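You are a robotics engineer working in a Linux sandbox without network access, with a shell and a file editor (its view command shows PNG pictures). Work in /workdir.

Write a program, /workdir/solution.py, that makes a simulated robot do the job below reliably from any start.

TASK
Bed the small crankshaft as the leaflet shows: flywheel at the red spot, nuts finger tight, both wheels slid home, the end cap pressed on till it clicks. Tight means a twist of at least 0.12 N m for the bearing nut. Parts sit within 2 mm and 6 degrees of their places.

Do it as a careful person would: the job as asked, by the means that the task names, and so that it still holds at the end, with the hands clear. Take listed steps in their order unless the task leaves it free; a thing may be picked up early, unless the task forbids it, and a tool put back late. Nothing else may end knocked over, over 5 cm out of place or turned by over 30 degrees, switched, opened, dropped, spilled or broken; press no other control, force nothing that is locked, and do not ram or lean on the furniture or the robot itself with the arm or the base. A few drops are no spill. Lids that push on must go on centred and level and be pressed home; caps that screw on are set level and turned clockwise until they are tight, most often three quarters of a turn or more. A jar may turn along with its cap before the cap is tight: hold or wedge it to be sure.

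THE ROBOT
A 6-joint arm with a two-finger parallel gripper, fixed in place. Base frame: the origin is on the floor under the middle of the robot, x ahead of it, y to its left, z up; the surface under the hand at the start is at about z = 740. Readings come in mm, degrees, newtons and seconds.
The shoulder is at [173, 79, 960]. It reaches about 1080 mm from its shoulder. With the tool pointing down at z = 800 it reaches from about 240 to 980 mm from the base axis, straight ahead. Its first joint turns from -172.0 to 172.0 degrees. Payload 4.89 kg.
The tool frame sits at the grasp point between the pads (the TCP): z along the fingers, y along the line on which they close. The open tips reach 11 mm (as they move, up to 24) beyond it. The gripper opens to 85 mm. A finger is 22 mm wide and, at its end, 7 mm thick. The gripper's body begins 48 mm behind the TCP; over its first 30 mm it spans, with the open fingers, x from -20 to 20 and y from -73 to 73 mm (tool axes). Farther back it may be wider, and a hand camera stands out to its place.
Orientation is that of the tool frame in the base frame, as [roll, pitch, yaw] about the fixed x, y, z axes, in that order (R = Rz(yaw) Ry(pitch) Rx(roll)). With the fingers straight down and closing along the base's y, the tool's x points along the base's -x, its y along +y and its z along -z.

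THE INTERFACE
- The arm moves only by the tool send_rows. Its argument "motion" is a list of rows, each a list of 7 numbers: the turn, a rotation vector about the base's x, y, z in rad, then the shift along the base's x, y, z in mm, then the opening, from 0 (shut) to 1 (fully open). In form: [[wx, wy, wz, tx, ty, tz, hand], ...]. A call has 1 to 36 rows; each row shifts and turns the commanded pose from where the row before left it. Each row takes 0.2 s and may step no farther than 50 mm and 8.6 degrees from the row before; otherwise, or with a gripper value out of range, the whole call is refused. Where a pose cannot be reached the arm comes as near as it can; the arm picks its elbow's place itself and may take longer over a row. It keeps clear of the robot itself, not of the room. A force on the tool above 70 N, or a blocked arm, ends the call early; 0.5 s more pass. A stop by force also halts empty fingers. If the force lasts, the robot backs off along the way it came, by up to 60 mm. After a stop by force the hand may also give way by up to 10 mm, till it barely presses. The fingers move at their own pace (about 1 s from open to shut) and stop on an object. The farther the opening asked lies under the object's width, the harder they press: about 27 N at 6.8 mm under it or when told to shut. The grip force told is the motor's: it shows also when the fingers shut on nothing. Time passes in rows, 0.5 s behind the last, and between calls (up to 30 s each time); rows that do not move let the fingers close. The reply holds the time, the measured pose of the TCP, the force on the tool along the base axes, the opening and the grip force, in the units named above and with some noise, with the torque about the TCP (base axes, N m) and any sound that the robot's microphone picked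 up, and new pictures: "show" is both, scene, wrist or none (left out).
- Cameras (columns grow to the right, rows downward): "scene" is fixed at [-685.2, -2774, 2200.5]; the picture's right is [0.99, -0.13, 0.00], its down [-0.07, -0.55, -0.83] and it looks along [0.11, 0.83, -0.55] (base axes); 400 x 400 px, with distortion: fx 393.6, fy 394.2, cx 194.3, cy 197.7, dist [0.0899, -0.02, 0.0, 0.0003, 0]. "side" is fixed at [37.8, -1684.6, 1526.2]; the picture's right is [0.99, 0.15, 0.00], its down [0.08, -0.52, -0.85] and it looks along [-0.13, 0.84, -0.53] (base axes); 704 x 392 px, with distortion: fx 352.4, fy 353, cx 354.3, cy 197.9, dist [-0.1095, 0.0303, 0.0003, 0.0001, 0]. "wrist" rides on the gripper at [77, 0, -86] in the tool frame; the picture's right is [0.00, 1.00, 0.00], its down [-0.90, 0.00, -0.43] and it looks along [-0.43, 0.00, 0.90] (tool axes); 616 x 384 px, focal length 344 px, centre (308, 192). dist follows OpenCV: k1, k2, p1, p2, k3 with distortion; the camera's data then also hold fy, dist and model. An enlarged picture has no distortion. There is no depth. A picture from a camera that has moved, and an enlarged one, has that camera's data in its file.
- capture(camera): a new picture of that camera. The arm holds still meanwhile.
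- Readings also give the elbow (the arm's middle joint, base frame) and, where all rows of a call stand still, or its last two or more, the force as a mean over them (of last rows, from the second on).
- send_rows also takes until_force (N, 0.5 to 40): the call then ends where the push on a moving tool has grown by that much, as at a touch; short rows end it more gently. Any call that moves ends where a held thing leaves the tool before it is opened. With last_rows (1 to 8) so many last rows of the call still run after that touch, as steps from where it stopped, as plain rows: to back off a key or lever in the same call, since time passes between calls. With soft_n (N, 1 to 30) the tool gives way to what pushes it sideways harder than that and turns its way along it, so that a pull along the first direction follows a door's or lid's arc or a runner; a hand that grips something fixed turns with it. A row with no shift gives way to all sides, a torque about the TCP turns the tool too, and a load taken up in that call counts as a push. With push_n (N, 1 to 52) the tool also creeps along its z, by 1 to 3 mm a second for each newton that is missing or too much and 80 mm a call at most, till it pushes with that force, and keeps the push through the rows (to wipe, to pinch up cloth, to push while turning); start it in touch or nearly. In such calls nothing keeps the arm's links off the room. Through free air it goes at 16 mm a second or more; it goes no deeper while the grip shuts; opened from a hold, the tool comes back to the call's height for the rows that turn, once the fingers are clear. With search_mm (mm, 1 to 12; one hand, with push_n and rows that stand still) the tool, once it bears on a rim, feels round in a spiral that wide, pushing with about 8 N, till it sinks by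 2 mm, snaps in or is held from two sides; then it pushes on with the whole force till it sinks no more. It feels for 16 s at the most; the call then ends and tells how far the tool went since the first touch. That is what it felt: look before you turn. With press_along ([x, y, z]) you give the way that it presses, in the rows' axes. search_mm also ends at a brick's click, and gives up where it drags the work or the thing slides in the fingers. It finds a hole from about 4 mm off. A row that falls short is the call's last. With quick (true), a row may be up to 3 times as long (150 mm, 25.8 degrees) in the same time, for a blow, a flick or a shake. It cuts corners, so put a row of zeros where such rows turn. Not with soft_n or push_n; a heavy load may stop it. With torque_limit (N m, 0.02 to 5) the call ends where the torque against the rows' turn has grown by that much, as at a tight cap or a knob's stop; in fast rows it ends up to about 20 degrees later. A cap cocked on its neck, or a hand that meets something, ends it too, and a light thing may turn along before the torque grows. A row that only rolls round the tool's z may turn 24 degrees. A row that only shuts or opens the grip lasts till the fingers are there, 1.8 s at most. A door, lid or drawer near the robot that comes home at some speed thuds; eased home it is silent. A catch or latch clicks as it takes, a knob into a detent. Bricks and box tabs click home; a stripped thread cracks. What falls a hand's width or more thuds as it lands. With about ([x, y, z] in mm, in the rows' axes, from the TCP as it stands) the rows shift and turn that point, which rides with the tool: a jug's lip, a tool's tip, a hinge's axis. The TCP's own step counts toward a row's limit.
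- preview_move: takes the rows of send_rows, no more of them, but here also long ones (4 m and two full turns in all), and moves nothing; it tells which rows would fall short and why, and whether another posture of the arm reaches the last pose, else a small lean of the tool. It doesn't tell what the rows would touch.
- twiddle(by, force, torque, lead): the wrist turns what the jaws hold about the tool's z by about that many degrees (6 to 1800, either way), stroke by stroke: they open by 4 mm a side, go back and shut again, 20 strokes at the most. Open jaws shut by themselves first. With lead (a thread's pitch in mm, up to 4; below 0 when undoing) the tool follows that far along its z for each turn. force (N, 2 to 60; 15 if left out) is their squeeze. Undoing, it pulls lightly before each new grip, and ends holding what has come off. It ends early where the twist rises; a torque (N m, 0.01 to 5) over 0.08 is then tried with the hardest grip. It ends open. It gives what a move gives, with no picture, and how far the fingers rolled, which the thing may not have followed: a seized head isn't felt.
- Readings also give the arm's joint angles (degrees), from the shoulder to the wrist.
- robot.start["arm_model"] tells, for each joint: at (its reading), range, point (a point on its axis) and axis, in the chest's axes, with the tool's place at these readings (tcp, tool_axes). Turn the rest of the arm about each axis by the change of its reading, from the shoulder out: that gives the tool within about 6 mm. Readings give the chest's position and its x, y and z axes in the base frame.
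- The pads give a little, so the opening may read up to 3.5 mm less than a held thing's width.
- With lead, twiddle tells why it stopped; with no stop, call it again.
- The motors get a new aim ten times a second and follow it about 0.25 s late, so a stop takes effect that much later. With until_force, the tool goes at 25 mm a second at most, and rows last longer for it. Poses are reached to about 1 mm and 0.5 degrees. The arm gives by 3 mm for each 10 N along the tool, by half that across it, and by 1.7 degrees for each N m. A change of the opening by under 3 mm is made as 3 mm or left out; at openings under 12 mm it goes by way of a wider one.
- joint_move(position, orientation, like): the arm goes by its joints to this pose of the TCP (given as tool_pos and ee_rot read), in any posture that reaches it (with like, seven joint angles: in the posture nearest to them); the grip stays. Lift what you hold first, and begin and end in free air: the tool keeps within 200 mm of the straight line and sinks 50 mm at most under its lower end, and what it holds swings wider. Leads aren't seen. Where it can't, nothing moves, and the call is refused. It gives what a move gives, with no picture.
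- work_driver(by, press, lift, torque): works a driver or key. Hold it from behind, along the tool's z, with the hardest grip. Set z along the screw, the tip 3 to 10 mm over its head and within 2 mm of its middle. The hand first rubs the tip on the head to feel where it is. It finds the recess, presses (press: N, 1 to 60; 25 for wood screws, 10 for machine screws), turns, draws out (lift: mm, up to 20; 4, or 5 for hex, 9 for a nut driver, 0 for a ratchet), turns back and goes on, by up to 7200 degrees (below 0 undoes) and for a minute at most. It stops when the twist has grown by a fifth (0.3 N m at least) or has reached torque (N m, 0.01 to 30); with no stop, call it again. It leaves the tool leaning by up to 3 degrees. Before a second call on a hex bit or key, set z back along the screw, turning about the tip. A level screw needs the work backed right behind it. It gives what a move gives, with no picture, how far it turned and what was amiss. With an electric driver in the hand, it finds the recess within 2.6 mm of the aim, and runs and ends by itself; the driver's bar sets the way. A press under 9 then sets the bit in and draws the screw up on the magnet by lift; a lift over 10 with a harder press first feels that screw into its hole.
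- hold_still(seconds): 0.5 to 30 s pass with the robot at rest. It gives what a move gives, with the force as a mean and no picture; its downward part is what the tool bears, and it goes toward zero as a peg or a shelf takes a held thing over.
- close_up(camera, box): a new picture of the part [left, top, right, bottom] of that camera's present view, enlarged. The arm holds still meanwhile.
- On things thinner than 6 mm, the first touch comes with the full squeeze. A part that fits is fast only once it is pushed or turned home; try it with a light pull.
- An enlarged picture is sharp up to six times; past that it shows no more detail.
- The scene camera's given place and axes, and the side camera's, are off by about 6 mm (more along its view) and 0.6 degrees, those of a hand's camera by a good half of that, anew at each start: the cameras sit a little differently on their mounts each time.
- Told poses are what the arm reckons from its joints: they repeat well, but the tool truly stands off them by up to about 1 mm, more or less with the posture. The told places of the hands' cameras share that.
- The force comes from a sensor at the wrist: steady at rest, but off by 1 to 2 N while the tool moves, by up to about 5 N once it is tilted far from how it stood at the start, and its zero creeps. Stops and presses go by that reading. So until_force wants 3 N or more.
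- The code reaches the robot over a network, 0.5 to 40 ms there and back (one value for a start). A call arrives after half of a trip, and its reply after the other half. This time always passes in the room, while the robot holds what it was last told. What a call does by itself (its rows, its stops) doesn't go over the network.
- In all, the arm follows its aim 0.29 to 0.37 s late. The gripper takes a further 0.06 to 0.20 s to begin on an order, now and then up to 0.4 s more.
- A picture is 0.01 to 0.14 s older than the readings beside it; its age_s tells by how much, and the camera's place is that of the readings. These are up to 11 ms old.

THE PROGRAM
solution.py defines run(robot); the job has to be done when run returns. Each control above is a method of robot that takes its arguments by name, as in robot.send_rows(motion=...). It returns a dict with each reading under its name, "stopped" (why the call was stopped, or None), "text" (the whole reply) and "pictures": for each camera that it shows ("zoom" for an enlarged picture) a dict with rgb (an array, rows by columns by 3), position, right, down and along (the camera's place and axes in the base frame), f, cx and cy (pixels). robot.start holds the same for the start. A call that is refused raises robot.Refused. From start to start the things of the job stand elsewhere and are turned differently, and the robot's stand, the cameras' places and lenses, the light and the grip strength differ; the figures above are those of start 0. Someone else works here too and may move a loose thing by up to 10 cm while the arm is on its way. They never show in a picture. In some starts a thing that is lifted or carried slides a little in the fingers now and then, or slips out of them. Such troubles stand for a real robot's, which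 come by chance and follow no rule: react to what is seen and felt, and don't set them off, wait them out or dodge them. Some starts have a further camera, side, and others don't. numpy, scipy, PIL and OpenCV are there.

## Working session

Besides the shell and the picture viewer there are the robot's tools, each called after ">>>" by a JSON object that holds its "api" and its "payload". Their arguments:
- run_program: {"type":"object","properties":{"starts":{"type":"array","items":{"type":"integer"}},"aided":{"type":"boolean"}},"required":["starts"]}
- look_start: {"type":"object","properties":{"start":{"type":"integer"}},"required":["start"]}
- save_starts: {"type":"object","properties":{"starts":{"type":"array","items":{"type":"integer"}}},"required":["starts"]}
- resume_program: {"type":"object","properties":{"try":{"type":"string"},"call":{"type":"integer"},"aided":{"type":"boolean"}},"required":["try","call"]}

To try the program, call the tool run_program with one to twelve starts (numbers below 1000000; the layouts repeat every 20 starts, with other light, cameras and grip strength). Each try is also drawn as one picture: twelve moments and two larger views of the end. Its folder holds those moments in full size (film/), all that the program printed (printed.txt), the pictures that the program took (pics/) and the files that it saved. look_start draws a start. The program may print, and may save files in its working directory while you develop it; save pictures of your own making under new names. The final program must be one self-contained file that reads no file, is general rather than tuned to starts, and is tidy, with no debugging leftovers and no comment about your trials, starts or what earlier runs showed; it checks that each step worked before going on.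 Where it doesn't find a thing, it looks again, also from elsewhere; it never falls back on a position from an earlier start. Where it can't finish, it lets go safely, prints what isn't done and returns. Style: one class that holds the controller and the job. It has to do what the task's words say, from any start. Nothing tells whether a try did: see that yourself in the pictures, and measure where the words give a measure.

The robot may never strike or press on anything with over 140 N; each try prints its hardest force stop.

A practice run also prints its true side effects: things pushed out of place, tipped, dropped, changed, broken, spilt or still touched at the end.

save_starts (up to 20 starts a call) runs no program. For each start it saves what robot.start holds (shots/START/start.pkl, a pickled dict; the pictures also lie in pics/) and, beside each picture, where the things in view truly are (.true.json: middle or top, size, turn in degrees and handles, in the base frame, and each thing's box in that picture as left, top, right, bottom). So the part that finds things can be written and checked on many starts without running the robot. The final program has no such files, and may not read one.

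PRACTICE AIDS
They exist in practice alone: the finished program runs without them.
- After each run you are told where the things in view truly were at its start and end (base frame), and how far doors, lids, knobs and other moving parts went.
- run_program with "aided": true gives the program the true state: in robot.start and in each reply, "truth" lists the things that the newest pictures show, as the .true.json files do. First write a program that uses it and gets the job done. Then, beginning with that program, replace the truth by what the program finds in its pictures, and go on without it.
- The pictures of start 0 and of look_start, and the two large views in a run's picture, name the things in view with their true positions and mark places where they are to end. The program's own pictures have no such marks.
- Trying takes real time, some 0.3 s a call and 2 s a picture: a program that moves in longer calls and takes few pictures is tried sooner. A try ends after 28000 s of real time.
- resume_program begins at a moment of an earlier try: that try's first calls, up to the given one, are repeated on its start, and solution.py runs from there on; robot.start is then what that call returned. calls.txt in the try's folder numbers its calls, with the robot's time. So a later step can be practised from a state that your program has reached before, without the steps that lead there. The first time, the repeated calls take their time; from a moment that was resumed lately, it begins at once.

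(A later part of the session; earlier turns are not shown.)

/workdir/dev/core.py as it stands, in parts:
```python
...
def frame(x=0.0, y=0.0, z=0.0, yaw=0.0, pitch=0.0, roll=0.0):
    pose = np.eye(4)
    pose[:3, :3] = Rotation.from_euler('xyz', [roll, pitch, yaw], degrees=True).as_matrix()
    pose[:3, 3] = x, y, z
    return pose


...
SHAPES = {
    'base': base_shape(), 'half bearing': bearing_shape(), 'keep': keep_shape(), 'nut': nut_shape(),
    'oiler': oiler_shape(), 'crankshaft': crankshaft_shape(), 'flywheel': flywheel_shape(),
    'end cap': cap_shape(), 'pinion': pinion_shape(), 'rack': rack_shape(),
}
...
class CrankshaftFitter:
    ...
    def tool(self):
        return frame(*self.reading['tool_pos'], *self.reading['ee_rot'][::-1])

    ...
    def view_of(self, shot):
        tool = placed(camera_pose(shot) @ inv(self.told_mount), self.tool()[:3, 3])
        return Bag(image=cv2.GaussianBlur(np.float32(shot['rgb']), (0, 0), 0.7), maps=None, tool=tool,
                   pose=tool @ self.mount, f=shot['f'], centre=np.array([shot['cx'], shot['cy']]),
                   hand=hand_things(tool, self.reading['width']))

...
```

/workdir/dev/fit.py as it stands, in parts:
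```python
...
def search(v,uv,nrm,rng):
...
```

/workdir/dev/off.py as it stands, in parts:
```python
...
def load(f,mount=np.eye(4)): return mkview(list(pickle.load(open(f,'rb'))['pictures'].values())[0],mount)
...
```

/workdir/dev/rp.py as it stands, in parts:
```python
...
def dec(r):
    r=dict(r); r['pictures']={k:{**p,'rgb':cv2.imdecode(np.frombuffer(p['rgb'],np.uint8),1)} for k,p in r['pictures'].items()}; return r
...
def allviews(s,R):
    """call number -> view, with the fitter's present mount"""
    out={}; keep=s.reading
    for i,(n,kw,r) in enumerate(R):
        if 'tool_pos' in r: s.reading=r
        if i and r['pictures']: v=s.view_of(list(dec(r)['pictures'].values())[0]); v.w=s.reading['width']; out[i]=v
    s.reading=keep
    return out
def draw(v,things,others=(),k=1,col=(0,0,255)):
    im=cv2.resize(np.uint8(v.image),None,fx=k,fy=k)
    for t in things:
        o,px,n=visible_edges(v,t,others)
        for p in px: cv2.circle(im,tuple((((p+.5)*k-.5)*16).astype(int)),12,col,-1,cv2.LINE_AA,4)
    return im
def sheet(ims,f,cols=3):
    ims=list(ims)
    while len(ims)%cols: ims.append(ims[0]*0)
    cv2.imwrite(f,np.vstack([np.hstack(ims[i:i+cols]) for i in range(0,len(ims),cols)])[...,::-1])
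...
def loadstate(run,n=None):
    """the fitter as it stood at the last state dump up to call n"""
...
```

```bash
cd /workdir; grep -n "" runs/026_start104/log.txt | sed -n '/plan oiler/,$p' | cut -c1-260 | head -90
```

```text
118:[340] == plan oiler ([-113.3, 58.2, 13.7, -0.0, -0.0, -0.0], 'cost 0.0', 'in_hand', [0.0, 0.0, 23.1, 165.0, 0.0, 180.0], 27) 
119:[343] still_there True [0.2, -0.1, -0.2, -0.0, -0.0, -0.0]
120:[347] take None   [-113.2, 58.3, 90.9]
121:[351] see_held [-1.9  0.1  1.6] [ 0. -0.  0.] w 15.2
122:[352] base_in_view [-0.3, 0.0, -0.0, 0.1]
123:[352] offer [-1.6, -49.2, 132.0, 150.1, -0.0, 180.0]
124:[357] slide_on True off [ 1.7 -1.3 -3.2] F [ 1. -0.  1.] calls 5 stopped in row 5: it sank and bears again, or is h
125:[361] base_in_view [-0.9, -0.5, -0.6, -0.0]
126:[361] inspect short 0.7 [0.0, -50.0, 108.7, -0.0, -0.9, -0.9]
127:[361] == plan oiler ([-41.0, 172.2, 13.6, -0.0, -0.0, -0.0], 'cost 0.0', 'in_hand', [0.0, 0.0, 23.1, 180.0, 0.0, 180.0], 27) 
128:[365] still_there True [0.1, -0.1, -0.1, -0.0, 0.0, -0.0]
129:[370] take None   [-40.7, 171.6, 91.3]
130:[374] see_held [-0.9  0.1  1. ] [-0.   0.1  0. ] w 15.2
131:[375] base_in_view [0.1, -0.1, -0.1, 0.1]
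132:[375] offer [-0.8, 50.0, 132.1, 165.1, 0.1, -180.0]
133:[382] slide_on True off [ 0.3  3.5 -4.6] F [0. 0. 1.] calls 7 stopped in row 5: it sank and bears again, or is h
134:[386] base_in_view [-0.5, -0.2, 0.5, 0.0]
135:[388] base_in_view [-0.7, -0.2, 0.7, 0.0]
136:[390] base_in_view [0.6, -0.0, 1.2, 0.0]
137:[390] inspect short 6.1 [0.0, 50.0, 114.1, 0.0, -0.2, 0.1]
138:[390] == plan oiler ([0.0, 50.0, 114.1, 0.0, -0.2, 0.1], 'cost 0.0', 'in_hand', [0.0, 0.0, 23.1, 165.0, 0.1, 180.0], 27) 
139:[394] still_there True [-6.9, 7.5, -0.0, 16.0, 0.0, 0.1]
140:[394] take None   [-0.3, 49.7, 191.9]
141:[394] == plan oiler ([-6.9, 57.5, 114.0, 16.1, -0.2, 0.1], 'cost 0.9', 'in_hand', [-0.0, 0.0, 23.1, 180.0, 0.2, 180.0], 27) 
142:[397] still_there True [-4.2, -4.8, 0.0, -16.0, -0.0, -0.0]
143:[397] take None   [-7.0, 57.1, 191.9]
144:[397] == plan oiler ([-9.6, 51.8, 114.0, 0.1, -0.2, 0.1], 'cost 1.7', 'in_hand', [4.0, -0.0, 23.1, 180.0, 0.2, 180.0], 27) 
145:[400] still_there True [2.1, 3.5, -0.0, 16.0, 0.0, 0.1]
146:[400] take None   [-5.9, 51.9, 191.9]
147:[400] == plan oiler ([-7.5, 55.3, 114.0, 16.1, -0.2, 0.1], 'cost 0.8', 'in_hand', [0.0, 0.0, 23.1, 180.0, 0.2, 180.0], 27) 
148:[403] still_there True [-1.4, -0.5, 0.0, -16.0, -0.0, -0.0]
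149:[403] take None   [-7.1, 55.3, 192.1]
150:[403] == plan oiler ([-8.7, 54.4, 114.0, 0.1, -0.2, 0.1], 'cost 1.5', 'in_hand', [4.0, 0.0, 23.1, -165.0, 0.2, -179.9], 27) 
151:[406] still_there True [0.2, 0.3, -0.0, -0.0, -0.0, -0.0]
152:[412] still_there True [-8.7, -9.9, -0.0, 16.0, 0.0, 0.1]
153:[412] take None   [-4.2, 55.7, 191.4]
154:[412] == plan oiler ([-17.2, 44.7, 113.9, 16.1, -0.2, 0.1], 'cost 2.2', 'in_hand', [-0.0, -0.0, 29.1, 150.0, 0.1, 180.0], 27) 
155:[415] still_there True [8.7, 8.0, -0.1, 12.0, 0.0, 0.0]
156:[415] take None   [-17.6, 45.0, 197.8]
157:[415] == plan oiler ([-11.0, 54.8, 113.9, 28.1, -0.2, 0.1], 'cost 2.1', 'in_hand', [-0.0, -0.0, 29.1, 135.0, 0.0, 180.0], 27) 
158:[418] still_there True [0.8, 0.8, -0.0, 0.0, 0.0, 0.0]
159:[424] still_there True [-0.1, 0.5, -0.0, 0.0, 0.0, 0.0]
160:[424] take None   [-11.0, 56.0, 198.0]
161:[424] == plan oiler ([-11.0, 56.3, 113.8, 28.1, -0.2, 0.1], 'cost 2.1', 'in_hand', [4.0, 0.0, 23.1, 180.0, 0.2, 180.0], 27) 
162:[427] still_there True [3.9, -6.4, -0.0, 4.0, 0.0, 0.0]
163:[427] take None   [-7.3, 58.5, 192.4]
164:[427] == plan oiler ([-4.5, 52.5, 113.8, 32.1, -0.2, 0.1], 'cost 0.3', 'in_hand', [0.0, 0.0, 23.1, 150.0, 0.1, 180.0], 27) 
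165:[430] still_there True [3.0, -0.6, -0.1, -4.0, -0.0, -0.0]
166:[430] take None   [-4.5, 52.7, 192.1]
167:[430] == plan oiler ([-1.7, 53.6, 113.8, 28.1, -0.2, 0.1], 'cost 0.1', 'in_hand', [-0.0, 0.0, 23.1, 150.0, 0.1, 180.0], 27) 
168:[433] still_there True [0.5, 0.4, -0.0, -0.0, -0.0, -0.0]
169:[439] still_there True [1.7, 3.4, -0.0, 12.0, 0.0, 0.0]
170:[439] take None   [-1.5, 54.3, 191.6]
171:[439] == plan oiler ([-1.5, 58.1, 113.7, 40.1, -0.2, 0.1], 'cost 0.6', 'in_hand', [0.0, 0.0, 23.1, 149.8, 6.6, 176.2], 27) 
172:[442] still_there True [0.3, -2.6, -0.0, 8.0, 0.0, 0.0]
173:[442] take None   [8.4, 60.0, 191.1]
174:[442] == plan oiler ([0.4, 56.2, 113.7, 48.1, -0.2, 0.1], 'cost 0.5', 'in_hand', [0.0, 0.0, 23.1, 119.8, 3.7, 173.5], 27) 
175:[445] still_there True [0.7, 0.6, 0.0, 4.0, 0.0, 0.0]
176:[445] take None   [10.5, 54.0, 191.3]
177:[445] == plan oiler ([0.5, 57.1, 113.7, 52.1, -0.2, 0.1], 'cost 0.5', 'in_hand', [-0.0, 0.0, 23.1, 119.8, 3.7, 173.5], 27) 
178:[448] still_there True [-0.6, -0.4, -0.0, -16.0, -0.0, -0.0]
179:[448] take None   [10.2, 56.1, 191.0]
180:[448] == plan oiler ([0.4, 56.5, 113.7, 36.1, -0.2, 0.1], 'cost 0.5', 'in_hand', [-0.0, -0.0, 23.1, 134.8, 5.3, 174.6], 27) 
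181:[451] still_there True [-2.6, 1.7, 0.0, 16.0, 0.0, 0.1]
182:[451] take None   [9.8, 55.0, 191.2]
183:[451] == plan oiler ([-2.7, 56.4, 113.7, 52.1, -0.2, 0.1], 'cost 0.6', 'in_hand', [0.0, -0.0, 23.1, 134.8, 5.3, 174.6], 27) 
184:[454] still_there True [1.8, -2.3, 0.0, 12.0, 0.0, 0.0]
185:[454] take None   [7.3, 57.9, 191.2]
186:[454] == plan oiler ([0.2, 56.4, 113.7, 64.1, -0.2, 0.1], 'cost 0.5', 'in_hand', [-0.0, 0.0, 23.1, 104.9, 1.9, 172.8], 27) 
187:[457] still_there True [-0.1, 2.5, -0.0, 0.0, 0.0, 0.0]
188:[463] still_there True [0.8, -2.7, -0.0, -0.0, -0.0, -0.0]
189:[463] take None   [8.0, 54.3, 197.0]
190:[463] == plan oiler ([0.7, 57.0, 113.7, 64.1, -0.2, 0.1], 'cost 0.6', 'in_hand', [0.0, 0.0, 23.1, 119.8, 3.7, 173.5], 27) 
191:[467] still_there True [-0.5, -0.4, -0.0, -0.0, -0.0, -0.0]
192:[473] still_there True [-0.2, 1.0, -0.0, -0.0, -0.0, -0.0]
193:[473] take None   [10.9, 57.6, 190.6]
194:[473] == plan oiler ([-0.2, 56.6, 113.6, 64.1, -0.2, 0.1], 'cost 0.8', 'in_hand', [0.0, 0.0, 23.1, 134.8, 5.3, 174.6], 27) 
195:[476] still_there True [-0.9, 3.9, 0.0, 12.0, 0.0, 0.0]
196:[476] take None   [9.3, 60.4, 191.3]
197:[476] == plan oiler ([-4.2, 57.5, 113.6, 76.1, -0.2, 0.1], 'cost 0.6', 'in_hand', [-0.0, 0.0, 23.1, 135.0, 0.0, 180.0], 27) 
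198:[479] still_there True [-5.6, -0.6, 0.0, 12.0, 0.0, 0.0]
199:[479] take None   [-3.8, 58.0, 191.6]
200:[479] == plan oiler ([-4.9, 51.9, 113.6, 88.0, -0.2, 0.1], 'cost 1.3', 'in_hand', [0.0, 0.0, 23.1, 90.0, 0.0, 165.1], 27) 
201:[482] still_there True [5.0, -2.7, -0.0, -16.0, -0.0, -0.0]
202:[482] take None   [15.0, 51.5, 189.4]
203:[482] set_down None   [15.0, 51.5, 189.4]
```

```bash
cd /workdir; grep -n "" runs/026_start105/log.txt | sed -n '/plan nut/,$p' | cut -c1-300 | head -90
```

```text
80:[251] == plan nut ([169.8, 8.4, 5.6, 22.8, -0.0, -0.0], 'cost 0.0', 'in_hand', [-0.0, 0.0, 20.5, 150.0, 0.0, 180.0], 29) 
81:[254] still_there True [-0.3, -0.1, -0.0, -0.1, 0.0, 0.0]
82:[258] take None   [168.5, 8.4, 80.8]
83:[262] see_held [-0.   0.  -1.1] [-0.  0.  0.] w 16.8
84:[263] base_in_view [-0.4, -0.2, 0.1, 0.1]
85:[263] offer [-28.2, -49.8, 134.6, 150.1, 0.0, -180.0]
86:[267] slide_on True off [-0.2  0.5  2. ] F [0. 0. 0.] calls 4 stopped in row 3: the force on the tool changed by
87:[273] base_in_view [-0.5, 0.0, -0.2, -0.0]
88:[273] inspect short 0.3 [-27.0, -50.0, 108.8, -2.4, -0.3, -0.1]
89:[273] tighten 0.0   [-61.6, -27.6, 209.7]
90:[273] == plan nut ([156.3, 159.0, 5.6, 6.3, -0.0, -0.0], 'cost 0.1', 'in_hand', [0.0, 0.0, 20.5, 150.0, 0.0, 180.0], 29) 
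91:[277] still_there True [0.0, 0.1, 0.1, -0.1, -0.0, -0.0]
92:[281] !! lose nut [156. 159.  54.] DROP
93:[281] take None stopped in row 5: the held thing left th  [155.8, 159.1, 80.8]
94:[289] map_parts [('unkn', [132.2, 156.1, 0.0, 0.0, -0.0, 0.0])]
95:[310] novelties [([-22.0, 3.0, 52.0], 1270), ([102.0, 5.0, 41.0], 496), ([132.0, 155.0, 15.0], 98)]
96:[322] search_space [('nut', [-13.6, -0.3, 40.2, -18.5, -35.4, 177.4])]
97:[322] search_space []
98:[322] search_space []
99:[322] map_parts [('unkn', [132.9, 155.3, 0.0, 0.0, -0.0, 0.0])]
100:[322] search_table [('nut', [-13.6, -0.3, 40.2, -18.5, -35.4, 177.4]), ('unkn', [132.9, 155.3, 0.0, 0.0, -0.0, 0.0])]
101:[322] search_space []
102:[322] find_again None   [-62.0, 5.0, 133.5]
103:[322] == plan nut ([192.1, 117.1, 5.6, 0.8, -0.0, 0.0], 'cost 0.1', 'in_hand', [0.0, 0.0, 20.5, 150.0, 0.0, 180.0], 29) 
104:[327] still_there True [0.0, 0.3, 0.0, -0.1, -0.0, -0.0]
105:[331] take None   [192.3, 116.9, 80.6]
106:[335] see_held [-0.1  0.1 -1. ] [-0.   0.1  0. ] w 16.8
107:[336] base_in_view [-0.8, 0.4, 0.8, 0.0]
108:[336] offer [26.6, 50.1, 135.4, 150.0, 0.1, -180.0]
109:[340] slide_on True off [-0.2  0.2  0.9] F [-1.  1.  4.] calls 4 None
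110:[346] base_in_view [-0.8, 0.2, -0.0, 0.0]
111:[346] inspect short 0.4 [27.0, 50.0, 108.9, 55.2, -0.0, -0.2]
112:[346] tighten 0.0   [-7.9, 72.2, 209.9]
113:[346] == plan nut ([91.9, -158.2, 5.6, -9.4, -0.0, 0.0], 'cost 1.9', 'in_hand', [0.0, 0.0, 20.5, 150.0, 0.0, 180.0], 29) 
114:[350] still_there True [0.0, 0.5, -0.0, -3.0, 0.0, 0.0]
115:[354] take None   [91.3, -157.6, 80.2]
116:[358] see_held [-0.  -0.  -1.2] [-0.  0.  0.] w 17.2
117:[359] base_in_view [-0.4, 0.2, 0.5, 0.1]
118:[359] offer [26.1, -49.4, 135.1, 150.1, 0.0, -180.0]
119:[361] slide_on True off [0.  0.1 1.2] F [-0. -0.  0.] calls 2 stopped in row 3: the force on the tool changed by
120:[367] base_in_view [-0.8, -0.2, -0.2, -0.0]
121:[367] inspect short 0.3 [27.0, -50.0, 108.8, 47.4, 0.2, -0.5]
122:[367] tighten 0.0   [-7.8, -27.5, 210.3]
123:[367] == plan nut None 
124:[367] !! lose nut [-14.  -0.  40.] not held
125:[386] novelties [([-22.0, 4.0, 51.0], 1263), ([103.0, 4.0, 42.0], 477), ([132.0, 155.0, 15.0], 101)]
126:[397] search_space [('nut', [-16.9, -13.1, 35.8, -29.3, -23.0, -150.2])]
127:[397] search_space []
128:[397] search_space []
129:[397] map_parts [('unkn', [133.1, 155.1, 0.0, 0.0, -0.0, 0.0])]
130:[397] search_table [('nut', [-16.9, -13.1, 35.8, -29.3, -23.0, -150.2]), ('unkn', [133.1, 155.1, 0.0, 0.0, -0.0, 0.0])]
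131:[397] search_space []
132:[397] find_again None   [16.4, 19.7, 133.0]
133:[397] == plan nut None 
134:[397] !! lose nut [-17. -13.  36.] not held
135:[418] novelties [([-22.0, 1.0, 53.0], 1436), ([102.0, 4.0, 40.0], 472), ([132.0, 155.0, 15.0], 96)]
136:[429] search_space [('nut', [-14.8, 1.4, 41.4, -38.6, -33.5, -144.4])]
137:[429] search_space []
138:[429] search_space []
139:[429] map_parts [('unkn', [133.1, 155.3, 0.0, 0.0, -0.0, 0.0])]
140:[429] search_table [('nut', [-14.8, 1.4, 41.4, -38.6, -33.5, -144.4]), ('unkn', [133.1, 155.3, 0.0, 0.0, -0.0, 0.0])]
141:[429] search_space []
142:[429] find_again None   [-23.9, -13.4, 140.3]
143:[429] == plan nut None 
144:[429] set_down None   [-23.9, -13.4, 140.3]
```

```bash
cd /workdir; cat dev/calls.py dev/pics.py; python dev/calls.py 026_start104 345 384; python dev/pics.py 3 026_start104:351,352,374,375,386,388,390,394,409
```

```text
from rp import *
R=recs(sys.argv[1])
for i in range(int(sys.argv[2]),int(sys.argv[3])+1):
    n,kw,r=R[i]
    m=np.array(kw['motion']) if 'motion' in kw else None
    print(i,n,'' if m is None else f"{len(m)}r sum{m[:,3:6].sum(0).round(1)} turn{np.degrees(m[:,:3].sum(0)).round()} h{m[-1,6]*85:.0f}",{k:v for k,v in kw.items() if k not in('motion','camera')} or '',*(r.get(k) for k in('tool_pos','ft_force','width','gripper_force','heard','stopped') if r.get(k) is not None))
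from rp import *
ims=[]
for a in sys.argv[2:]:
    run,ns=a.split(':'); R=recs(run)
    for n in ns.split(','):
        im=list(dec(R[int(n)][2])['pictures'].values())[0]['rgb'].copy(); im=cv2.resize(im,(616,384)); cv2.putText(im,f'{run} {n}',(5,15),0,.5,(0,255,255)); ims.append(im)
sheet(ims,'/workdir/dev/a.png',int(sys.argv[1]))
345 send_rows 9r sum[  0.   0. -32.] turn[0. 0. 0.] h27 {'until_force': 8} [497.1, -31.8, 775.5] [0.1, 0.3, 0.7] 26.0 0.0
346 send_rows 1r sum[0. 0. 0.] turn[0. 0. 0.] h0  [497.2, -31.8, 775.5] [0.5, 0.4, 0.5] 15.2 35.5
347 send_rows 5r sum[ 0.  0. 55.] turn[-0.  0. -0.] h0  [496.9, -31.7, 830.5] [0.3, 1.0, -0.5] 15.2 35.8
348 send_rows 3r sum[ 0.  0. 80.] turn[-0.  0. -0.] h0  [496.6, -31.4, 910.4] [0.4, 0.2, -0.7] 15.2 35.7
349 send_rows 4r sum[ 113.4 -108.1    0. ] turn[  0.   0. -15.] h0  [610.0, -140.3, 910.3] [0.4, 0.4, -0.3] 15.2 35.9
350 send_rows 3r sum[  0.    0.  -16.2] turn[0. 0. 0.] h0  [610.0, -140.2, 894.2] [0.2, 0.7, 0.0] 15.2 35.2
351 close_up  {'box': [192, 175, 430, 324]}
352 close_up  {'box': [34, 38, 589, 384]}
353 send_rows 4r sum[ -1.9   0.9 -11.4] turn[0. 0. 0.] h0  [608.2, -139.2, 882.9] [-0.3, 0.5, 0.1] 15.2 35.5
354 send_rows 3r sum[0.3 0.1 0.7] turn[0. 0. 0.] h0  [608.3, -139.1, 883.8] [0.2, 0.4, 0.0] 15.2 36.2
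355 send_rows 3r sum[ 0.2  0.  -0.2] turn[0. 0. 0.] h0  [608.3, -139.1, 883.8] [-0.2, 0.9, 0.0] 15.2 35.8
356 send_rows 9r sum[ -0.    0.  -17.2] turn[-0.  0. -0.] h0 {'until_force': 10} [608.1, -139.4, 878.5] [0.2, 0.4, 1.4] 15.2 36.3 stopped in row 6: the force on the tool changed by as much as was asked; the commanded pose now lies on the row's line, as far along as the tool got
357 send_rows 5r sum[0. 0. 0.] turn[0. 0. 0.] h0 {'push_n': 14, 'press_along': [-2.8064167247989336e-08, 5.003112441887977e-09, -0.9999999999999993], 'search_mm': 3} [610.2, -140.4, 868.4] [1.2, -0.1, 1.3] 15.2 36.1 stopped in row 5: it sank and bears again, or is held from two sides; the commanded pose is now the measured one
358 send_rows 1r sum[0. 0. 0.] turn[0. 0. 0.] h23  [610.1, -140.3, 868.3] [0.0, 0.6, 0.3] 23.5 0.0
359 send_rows 4r sum[-0.3 -0.2 45. ] turn[-0. -0. -0.] h23  [610.2, -140.6, 912.7] [-0.2, 1.0, 0.1] 23.5 0.1
360 send_rows 7r sum[-37.8  24.1  40.1] turn[-17. -30.  -1.] h23  [571.7, -116.3, 953.1] [1.2, 0.7, 0.1] 23.5 0.0
361 close_up  {'box': [140, 27, 476, 236]}
362 send_rows 1r sum[0. 0. 0.] turn[0. 0. 0.] h27  [571.7, -116.3, 953.0] [1.0, 0.8, 0.0] 26.8 0.0
363 send_rows 9r sum[  -3.   198.8 -102.2] turn[10. 34. 28.] h27  [569.3, 82.4, 850.5] [-0.2, 0.4, 0.2] 26.8 0.1
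364 send_rows 3r sum[  0.   0. -20.] turn[0. 0. 0.] h27  [569.3, 82.4, 830.3] [0.1, 0.5, 0.6] 26.8 0.1
365 close_up  {'box': [200, 119, 419, 255]}
366 send_rows 3r sum[  0.1  -0.1 -23.1] turn[-0.  0. -0.] h27  [569.1, 82.5, 807.3] [-0.1, 0.6, 0.3] 26.8 0.1
367 send_rows 3r sum[ 0.  -0.4  0.9] turn[0. 0. 0.] h27  [569.3, 82.0, 808.1] [0.6, 0.6, 0.5] 26.8 0.1
368 send_rows 9r sum[ -0.  -0. -32.] turn[0. 0. 0.] h27 {'until_force': 8} [569.2, 82.1, 776.2] [0.0, 0.0, 0.2] 26.8 0.0
369 send_rows 1r sum[0. 0. 0.] turn[0. 0. 0.] h0  [569.2, 82.0, 776.3] [0.0, 0.6, 0.5] 15.2 35.7
370 send_rows 5r sum[ 0.  0. 55.] turn[ 0. -0. -0.] h0  [569.3, 81.7, 830.9] [0.1, 0.3, -0.4] 15.2 36.0
371 send_rows 3r sum[ 0.  0. 80.] turn[ 0. -0. -0.] h0  [568.9, 81.8, 910.9] [0.0, 0.2, -0.4] 15.2 35.9
372 send_rows 4r sum[  41.1 -122.     0. ] turn[  0.   0. -15.] h0  [610.3, -40.4, 911.4] [-0.2, 0.7, -0.2] 15.2 35.9
373 send_rows 3r sum[  0.    0.  -15.3] turn[0. 0. 0.] h0  [610.2, -40.6, 896.0] [-0.1, 0.3, -0.4] 15.2 35.8
374 close_up  {'box': [192, 175, 429, 323]}
375 close_up  {'box': [37, 42, 587, 384]}
376 send_rows 4r sum[ -0.9   0.  -12.1] turn[-0. -0.  0.] h0  [609.1, -40.3, 884.0] [0.1, 0.6, -0.3] 15.2 36.0
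377 send_rows 3r sum[ 0.2  0.4 -0.3] turn[0. 0. 0.] h0  [610.0, -39.8, 883.0] [0.6, 0.3, -0.5] 15.2 35.7
378 send_rows 3r sum[-0.7 -0.1  0.7] turn[0. 0. 0.] h0  [609.2, -39.4, 884.1] [0.6, 0.9, 0.0] 15.2 36.1
379 send_rows 9r sum[ -0.    0.  -17.4] turn[-0.  0.  0.] h0 {'until_force': 10} [609.3, -39.6, 879.2] [0.1, 0.4, 0.9] 15.2 35.5 stopped in row 5: the force on the tool changed by as much as was asked; the commanded pose now lies on the row's line, as far along as the tool got
380 send_rows 5r sum[0. 0. 0.] turn[0. 0. 0.] h0 {'push_n': 14, 'press_along': [-2.8064167247989336e-08, 5.003112441887977e-09, -0.9999999999999993], 'search_mm': 3} [606.9, -39.1, 877.1] [-1.0, -3.1, 8.9] 14.8 35.7
381 send_rows 7r sum[ -0.    0.  -10.4] turn[-0. -0. -0.] h0 {'until_force': 10} [608.6, -38.9, 876.0] [-0.3, 0.5, -0.1] 14.8 35.9 stopped in row 5: the force on the tool changed by as much as was asked; the commanded pose now lies on the row's line, as far along as the tool got
382 send_rows 5r sum[0. 0. 0.] turn[0. 0. 0.] h0 {'push_n': 22, 'press_along': [-2.8064167247989336e-08, 5.003112441887977e-09, -0.9999999999999993], 'search_mm': 3} [609.6, -36.4, 867.1] [0.4, 0.2, 0.7] 14.8 35.6 stopped in row 5: it sank and bears again, or is held from two sides; the commanded pose is now the measured one
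383 send_rows 1r sum[0. 0. 0.] turn[0. 0. 0.] h23  [609.6, -36.3, 867.1] [-0.1, 0.4, 0.3] 23.5 0.1
384 send_rows 4r sum[ 0.1  0.2 45. ] turn[-0. -0.  0.] h23  [609.5, -36.2, 911.2] [0.0, 0.8, -0.3] 23.5 0.0Traceback (most recent call last):
  File "/workdir/dev/pics.py", line 6, in <module>
    im=list(dec(R[int(n)][2])['pictures'].values())[0]['rgb'].copy(); im=cv2.resize(im,(616,384)); cv2.putText(im,f'{run} {n}',(5,15),0,.5,(0,255,255)); ims.append(im)
       ~~~~~~~~~~~~~~~~~~~~~~~~~~~~~~~~~~~~~~~~~~~~^^^
IndexError: list index out of range
```

View /workdir/dev/a.png

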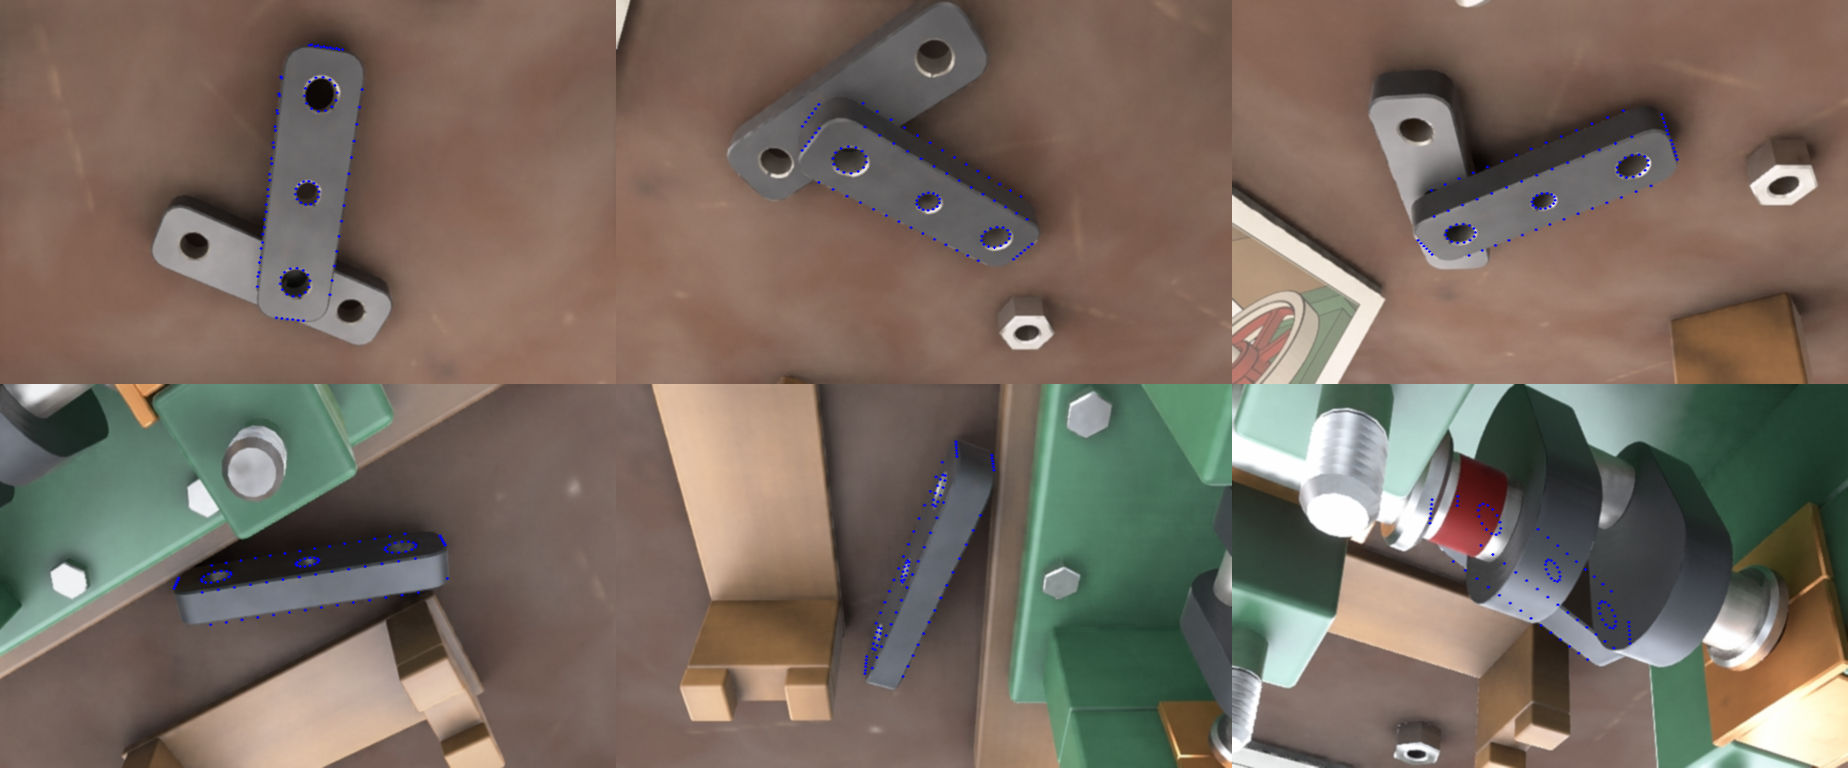

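```bash
cd /workdir; cat > dev/t30.py <<'E'
from rp import *
run='026_start104'; s=loadstate(run,361); R=s.f.R; V=allviews(s,R)
ims=[]
for n,ih in ((351,[-1.9,0.1,24.7]),(374,[-.9,.1,24.1])):
    v=V[n]
    for p in ([0,0,23.1],ih):
        T=v.tool@frame(*p,roll=180)
        ims.append(draw(v,[Bag(shape=SHAPES['oiler'],pose=T)],v.hand))
for n in (386,388): ims.append(np.uint8(V[n].image))
sheet([cv2.resize(i,(616,384)) for i in ims],'dev/a.png',2)
E
python dev/t30.py
```

```text
(no output)
```

View /workdir/dev/a.png

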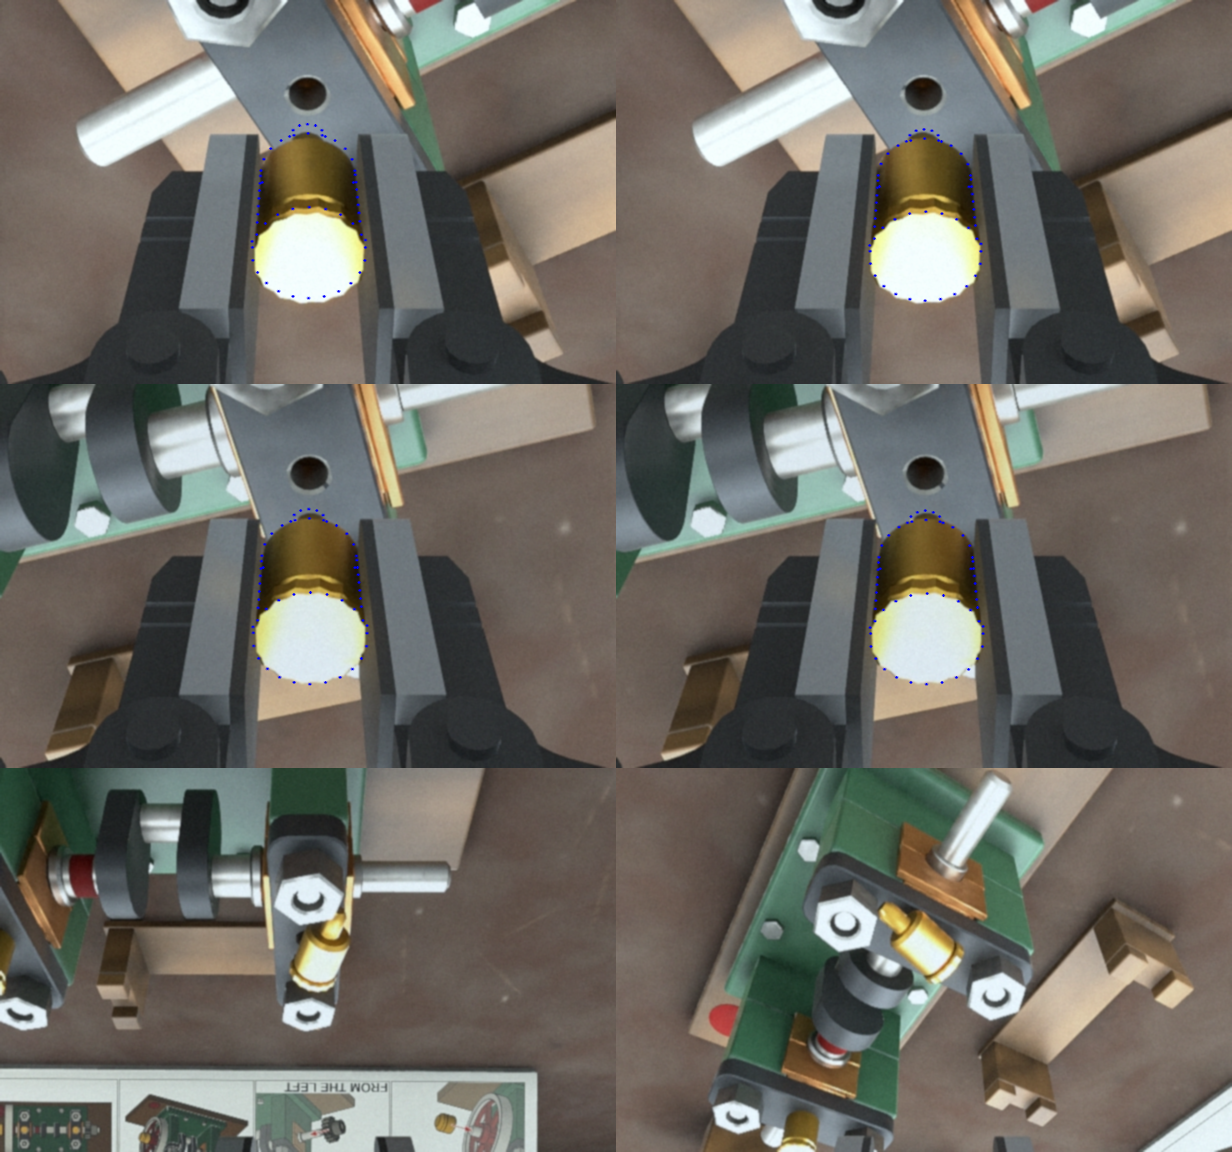

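```bash
cd /workdir; cat > dev/t31.py <<'E'
import glob,re,sys,numpy as np
from collections import defaultdict
D=defaultdict(list);S=defaultdict(list)
for f in sorted(glob.glob('runs/%s_*/log.txt'%sys.argv[1])):
    kind=None
    for l in open(f):
        m=re.search(r'== plan ([a-z ]+?) (\(|None)',l)
        if m: kind=m.group(1)
        m=re.search(r'^\[(\d+)\] see_held \[(.*?)\] \[(.*?)\]',l)
        if m: D[kind].append((f.split('/')[1],int(m.group(1)),*map(float,m.group(2).split()),*map(float,m.group(3).split())))
        m=re.search(r'slide_on (\w+) off \[(.*?)\].*calls (\d+)',l)
        if m: S[kind].append((f.split('/')[1],m.group(1),*map(float,m.group(2).split()),int(m.group(3))))
for k in D:
    print('==',k,len(D[k]))
    if k in sys.argv[2:]:
        for d in D[k]: print(d)
        for d in S[k]: print(d)
    a=np.array([d[2:] for d in D[k]]); print(np.percentile(a,[5,25,50,75,95],axis=0).T[[0,2,4]].round(1).tolist())
    a=np.array([d[2:] for d in S[k]]); print(' slide',np.percentile(a,[5,25,50,75,95],axis=0).T.round(1).tolist())
E
python dev/t31.py '02[0-6]'; python dev/t31.py 026 oiler | sed -n '/== oiler/,/== fly/p'
```

```text
== half bearing 206
[[-0.5, -0.3, -0.1, 0.0, 0.2], [-0.7, -0.4, -0.2, 0.0, 0.4], [-2.1, -0.8, -0.3, 0.0, 0.6]]
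 slide [[-0.0, 0.2, 0.3, 0.6, 0.8], [-0.4, -0.2, 0.0, 0.2, 0.5], [-0.7, -0.4, -0.1, 0.2, 0.7], [2.0, 4.0, 4.0, 4.0, 4.0]]
== crankshaft 44
[[-0.2, 0.0, 0.0, 0.1, 0.1], [-0.6, -0.2, -0.1, 0.0, 0.5], [-0.2, -0.1, -0.0, 0.0, 0.1]]
 slide [[-0.3, -0.1, 0.1, 0.3, 0.5], [-0.5, -0.4, -0.2, 0.1, 0.5], [-0.3, 0.0, 0.1, 0.2, 0.4], [4.0, 4.0, 4.0, 4.0, 4.0]]
== keep 88
[[-1.3, -0.4, 0.0, 0.1, 0.3], [-0.5, -0.2, 0.0, 0.5, 1.9], [-2.7, -1.4, -0.4, -0.3, -0.1]]
 slide [[-0.4, 0.0, 0.4, 0.7, 1.2], [-0.5, -0.1, 0.2, 0.4, 0.7], [-2.1, -1.5, -0.8, -0.4, -0.0], [3.0, 4.0, 5.0, 5.0, 5.0]]
== nut 215
[[-2.7, -0.1, 0.0, 0.1, 0.8], [-1.9, -0.9, -0.5, 0.0, 3.8], [-2.4, -0.0, 0.0, 0.1, 0.1]]
 slide [[-0.6, -0.2, 0.0, 0.3, 0.8], [-0.5, -0.1, 0.1, 0.2, 0.5], [0.5, 1.0, 1.2, 1.7, 2.4], [2.0, 4.0, 4.0, 4.0, 4.2]]
== oiler 92
[[-1.9, -0.7, -0.3, -0.2, 0.0], [-0.4, -0.1, 0.1, 0.6, 3.0], [-2.8, -0.1, -0.0, 0.0, 2.6]]
 slide [[-0.4, 0.1, 0.5, 0.8, 1.9], [-0.9, -0.3, -0.1, 0.1, 1.9], [-3.4, -1.0, -0.6, -0.0, 2.2], [2.0, 4.0, 4.0, 4.0, 6.3]]
== flywheel 38
[[-1.0, -0.1, 0.0, 0.1, 0.3], [-0.2, 0.1, 0.8, 1.5, 3.6], [-5.2, 0.0, 0.0, 0.0, 0.5]]
 slide [[-0.6, -0.2, -0.0, 0.2, 0.7], [-40.0, 0.0, 0.3, 0.9, 1.5], [-1.1, -0.7, -0.4, -0.0, 0.4], [3.0, 4.0, 4.0, 4.0, 8.0]]
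== end cap 34
[[-0.6, -0.4, -0.3, -0.2, -0.1], [-0.1, 0.0, 0.1, 0.3, 0.5], [-0.5, -0.5, -0.3, -0.1, 0.1]]
 slide [[-0.4, -0.2, 0.0, 0.2, 0.6], [1.3, 1.5, 1.7, 2.2, 2.7], [-0.7, -0.4, -0.2, -0.0, 0.1], [4.0, 4.0, 4.0, 4.0, 4.0]]
== pinion 33
[[-0.7, -0.1, -0.1, 0.1, 0.4], [-1.5, -0.5, -0.3, 0.1, 0.4], [-1.2, 0.0, 0.1, 2.7, 3.4]]
 slide [[-0.5, -0.2, 0.1, 0.4, 0.5], [-2.7, -2.2, -2.0, -1.5, -1.1], [-0.5, -0.1, 0.2, 0.3, 0.7], [3.0, 4.0, 4.0, 4.0, 4.0]]
== oiler 27
('026_start100', 366, -0.2, 0.0, -0.2, -0.0, 0.0, 0.0)
('026_start100', 384, -1.0, -0.0, 1.1, 0.0, -0.0, 0.0)
('026_start101', 338, -0.2, -0.0, 0.4, 0.0, -0.1, 0.0)
('026_start101', 357, -0.1, 0.4, 0.3, 0.0, -0.0, 0.0)
('026_start102', 339, -0.3, -0.0, -0.3, 0.0, -0.1, 0.0)
('026_start102', 358, -0.2, 0.0, -0.2, -0.0, -0.1, -0.0)
('026_start103', 321, -0.3, 0.0, -0.1, 0.0, -0.1, 0.0)
('026_start103', 387, -0.5, -0.0, -0.3, 0.0, -0.1, -0.0)
('026_start104', 351, -1.9, 0.1, 1.6, 0.0, -0.0, 0.0)
('026_start104', 374, -0.9, 0.1, 1.0, -0.0, 0.1, 0.0)
('026_start106', 347, -0.3, 0.1, -0.2, -0.0, 0.0, -0.0)
('026_start106', 376, -0.2, 0.1, -0.0, -0.0, 0.1, 0.0)
('026_start107', 343, -0.3, 0.1, -0.2, -0.0, 0.0, -0.0)
('026_start107', 363, -0.4, 0.1, -0.4, -0.0, -0.1, 0.0)
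('026_start108', 352, -0.2, 0.1, 0.1, -0.0, 0.1, 0.0)
('026_start108', 371, -0.2, 0.2, 0.4, -0.0, 0.3, 0.0)
('026_start108', 391, -1.2, -0.2, 2.0, 0.0, -0.3, -0.0)
('026_start108', 482, -0.1, 0.0, 0.3, 0.0, 0.3, -0.0)
('026_start108', 500, 0.1, 0.3, 0.4, -0.0, -0.1, 0.0)
('026_start109', 345, -0.2, 0.0, -0.5, -0.0, -2.9, -0.0)
('026_start109', 366, -0.4, 0.1, -0.3, -0.0, -0.2, 0.0)
('026_start110', 347, -0.1, -0.0, 0.2, -0.0, -0.0, 0.0)
('026_start110', 369, -0.8, -0.1, 0.9, 0.0, -0.0, -0.0)
('026_start111', 355, -0.4, 0.1, -0.4, -0.0, -3.0, -0.0)
('026_start111', 448, -0.1, -0.1, 0.6, -0.0, 0.1, -0.0)
('026_start111', 470, -0.3, -0.1, -0.4, 0.0, 0.0, 0.0)
('026_start111', 491, -0.5, -0.1, 0.2, 0.0, -2.8, -0.0)
('026_start100', 'True', 0.5, 0.2, -0.1, 2)
('026_start100', 'True', 1.1, -1.4, -1.9, 5)
('026_start101', 'True', 0.1, -0.3, -0.6, 2)
('026_start101', 'True', 0.9, 0.1, -0.7, 4)
('026_start102', 'True', 0.3, -0.3, -0.1, 2)
('026_start102', 'True', 0.4, -0.2, -0.8, 4)
('026_start103', 'True', 0.5, -0.2, -0.7, 3)
('026_start103', 'True', 2.4, -0.8, -1.0, 5)
('026_start104', 'True', 1.7, -1.3, -3.2, 5)
('026_start104', 'True', 0.3, 3.5, -4.6, 7)
('026_start106', 'True', 0.2, 0.1, -0.1, 4)
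('026_start106', 'True', 0.3, -0.0, -0.5, 4)
('026_start107', 'True', 0.4, -0.1, -0.9, 4)
('026_start107', 'True', 0.1, 0.1, -0.5, 4)
('026_start108', 'True', 0.6, 0.0, -0.4, 3)
('026_start108', 'True', 1.8, 0.1, -2.0, 6)
('026_start108', 'True', 0.9, 0.2, -0.1, 4)
('026_start109', 'True', -0.0, -0.0, -0.1, 4)
('026_start109', 'True', 0.5, 0.1, 0.2, 2)
('026_start110', 'True', 0.8, -0.3, -0.6, 2)
('026_start110', 'True', 0.8, -1.1, -1.3, 4)
('026_start111', 'True', 1.4, 1.4, -3.1, 5)
('026_start111', 'True', 0.6, 0.1, -0.6, 4)
('026_start111', 'True', 2.0, -0.1, -1.1, 5)
[[-1.1, -0.4, -0.3, -0.2, -0.1], [-0.4, -0.2, 0.1, 0.4, 1.4], [-2.9, -0.1, 0.0, 0.0, 0.2]]
 slide [[0.1, 0.3, 0.6, 1.0, 2.0], [-1.3, -0.3, 0.0, 0.1, 1.2], [-3.2, -1.2, -0.6, -0.3, -0.1], [2.0, 3.0, 4.0, 5.0, 5.8]]
== flywheel 10
```

```bash
cd /workdir; cat > dev/t32.py <<'E'
from rp import *
import re
cases=[]
for d in sorted(glob.glob('/workdir/runs/02[0-6]_*')):
    if not os.path.exists(d+'/log.txt') or not glob.glob(d+'/state*.pk'): continue
    run=os.path.basename(d); kind=None; s=None; L=open(d+'/log.txt').read().split('\n')
    for k,l in enumerate(L):
        m=re.search(r"== plan ([a-z ]+?) \(.*'in_hand', \[(.*?)\].*\) (ASIDE)?",l)
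        if m: kind=m.group(1); ih=[float(x) for x in m.group(2).split(',')]; aside=m.group(3)
        m=re.search(r'^\[(\d+)\] see_held \[(.*?)\] \[(.*?)\]',l)
        if m and kind=='oiler' and not aside and 'offer [' in L[k+2]:
            n=int(m.group(1))
            if s is None:
                s=loadstate(run,n); R=s.f.R
            st=loadstate(run,n) if False else s
            def V(i):
                s.reading=next(r for _,_,r in R[i::-1] if 'tool_pos' in r)
                return s.view_of(list(dec(R[i][2])['pictures'].values())[0])
            ns=sorted(int(os.path.basename(p)[5:-3]) for p in glob.glob(d+'/state*.pk')); kk=max(x for x in ns if x<=n)
            th=pickle.load(open(f'{d}/state{kk}.pk','rb'))['things']
            cases.append(dict(run=run,n=n,v=V(n),v2=V(n+1),ih=frame(*ih),seen=m.group(2),offer=L[k+2],slide=L[k+3],base=s.base.pose,keeps=[(t.kind,t.pose) for t in th if t.fitted]))
print(len(cases)); pickle.dump(cases,open('/tmp/oil.pk','wb'))
ims=[]
for c in cases[-12:]:
    im=draw(c['v'],[Bag(shape=SHAPES['oiler'],pose=c['v'].tool@c['ih'])],c['v'].hand,2)
    ims.append(im[130:680,400:840])
sheet(ims,'dev/a.png',4)
E
python dev/t32.py
```

```text
54
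```

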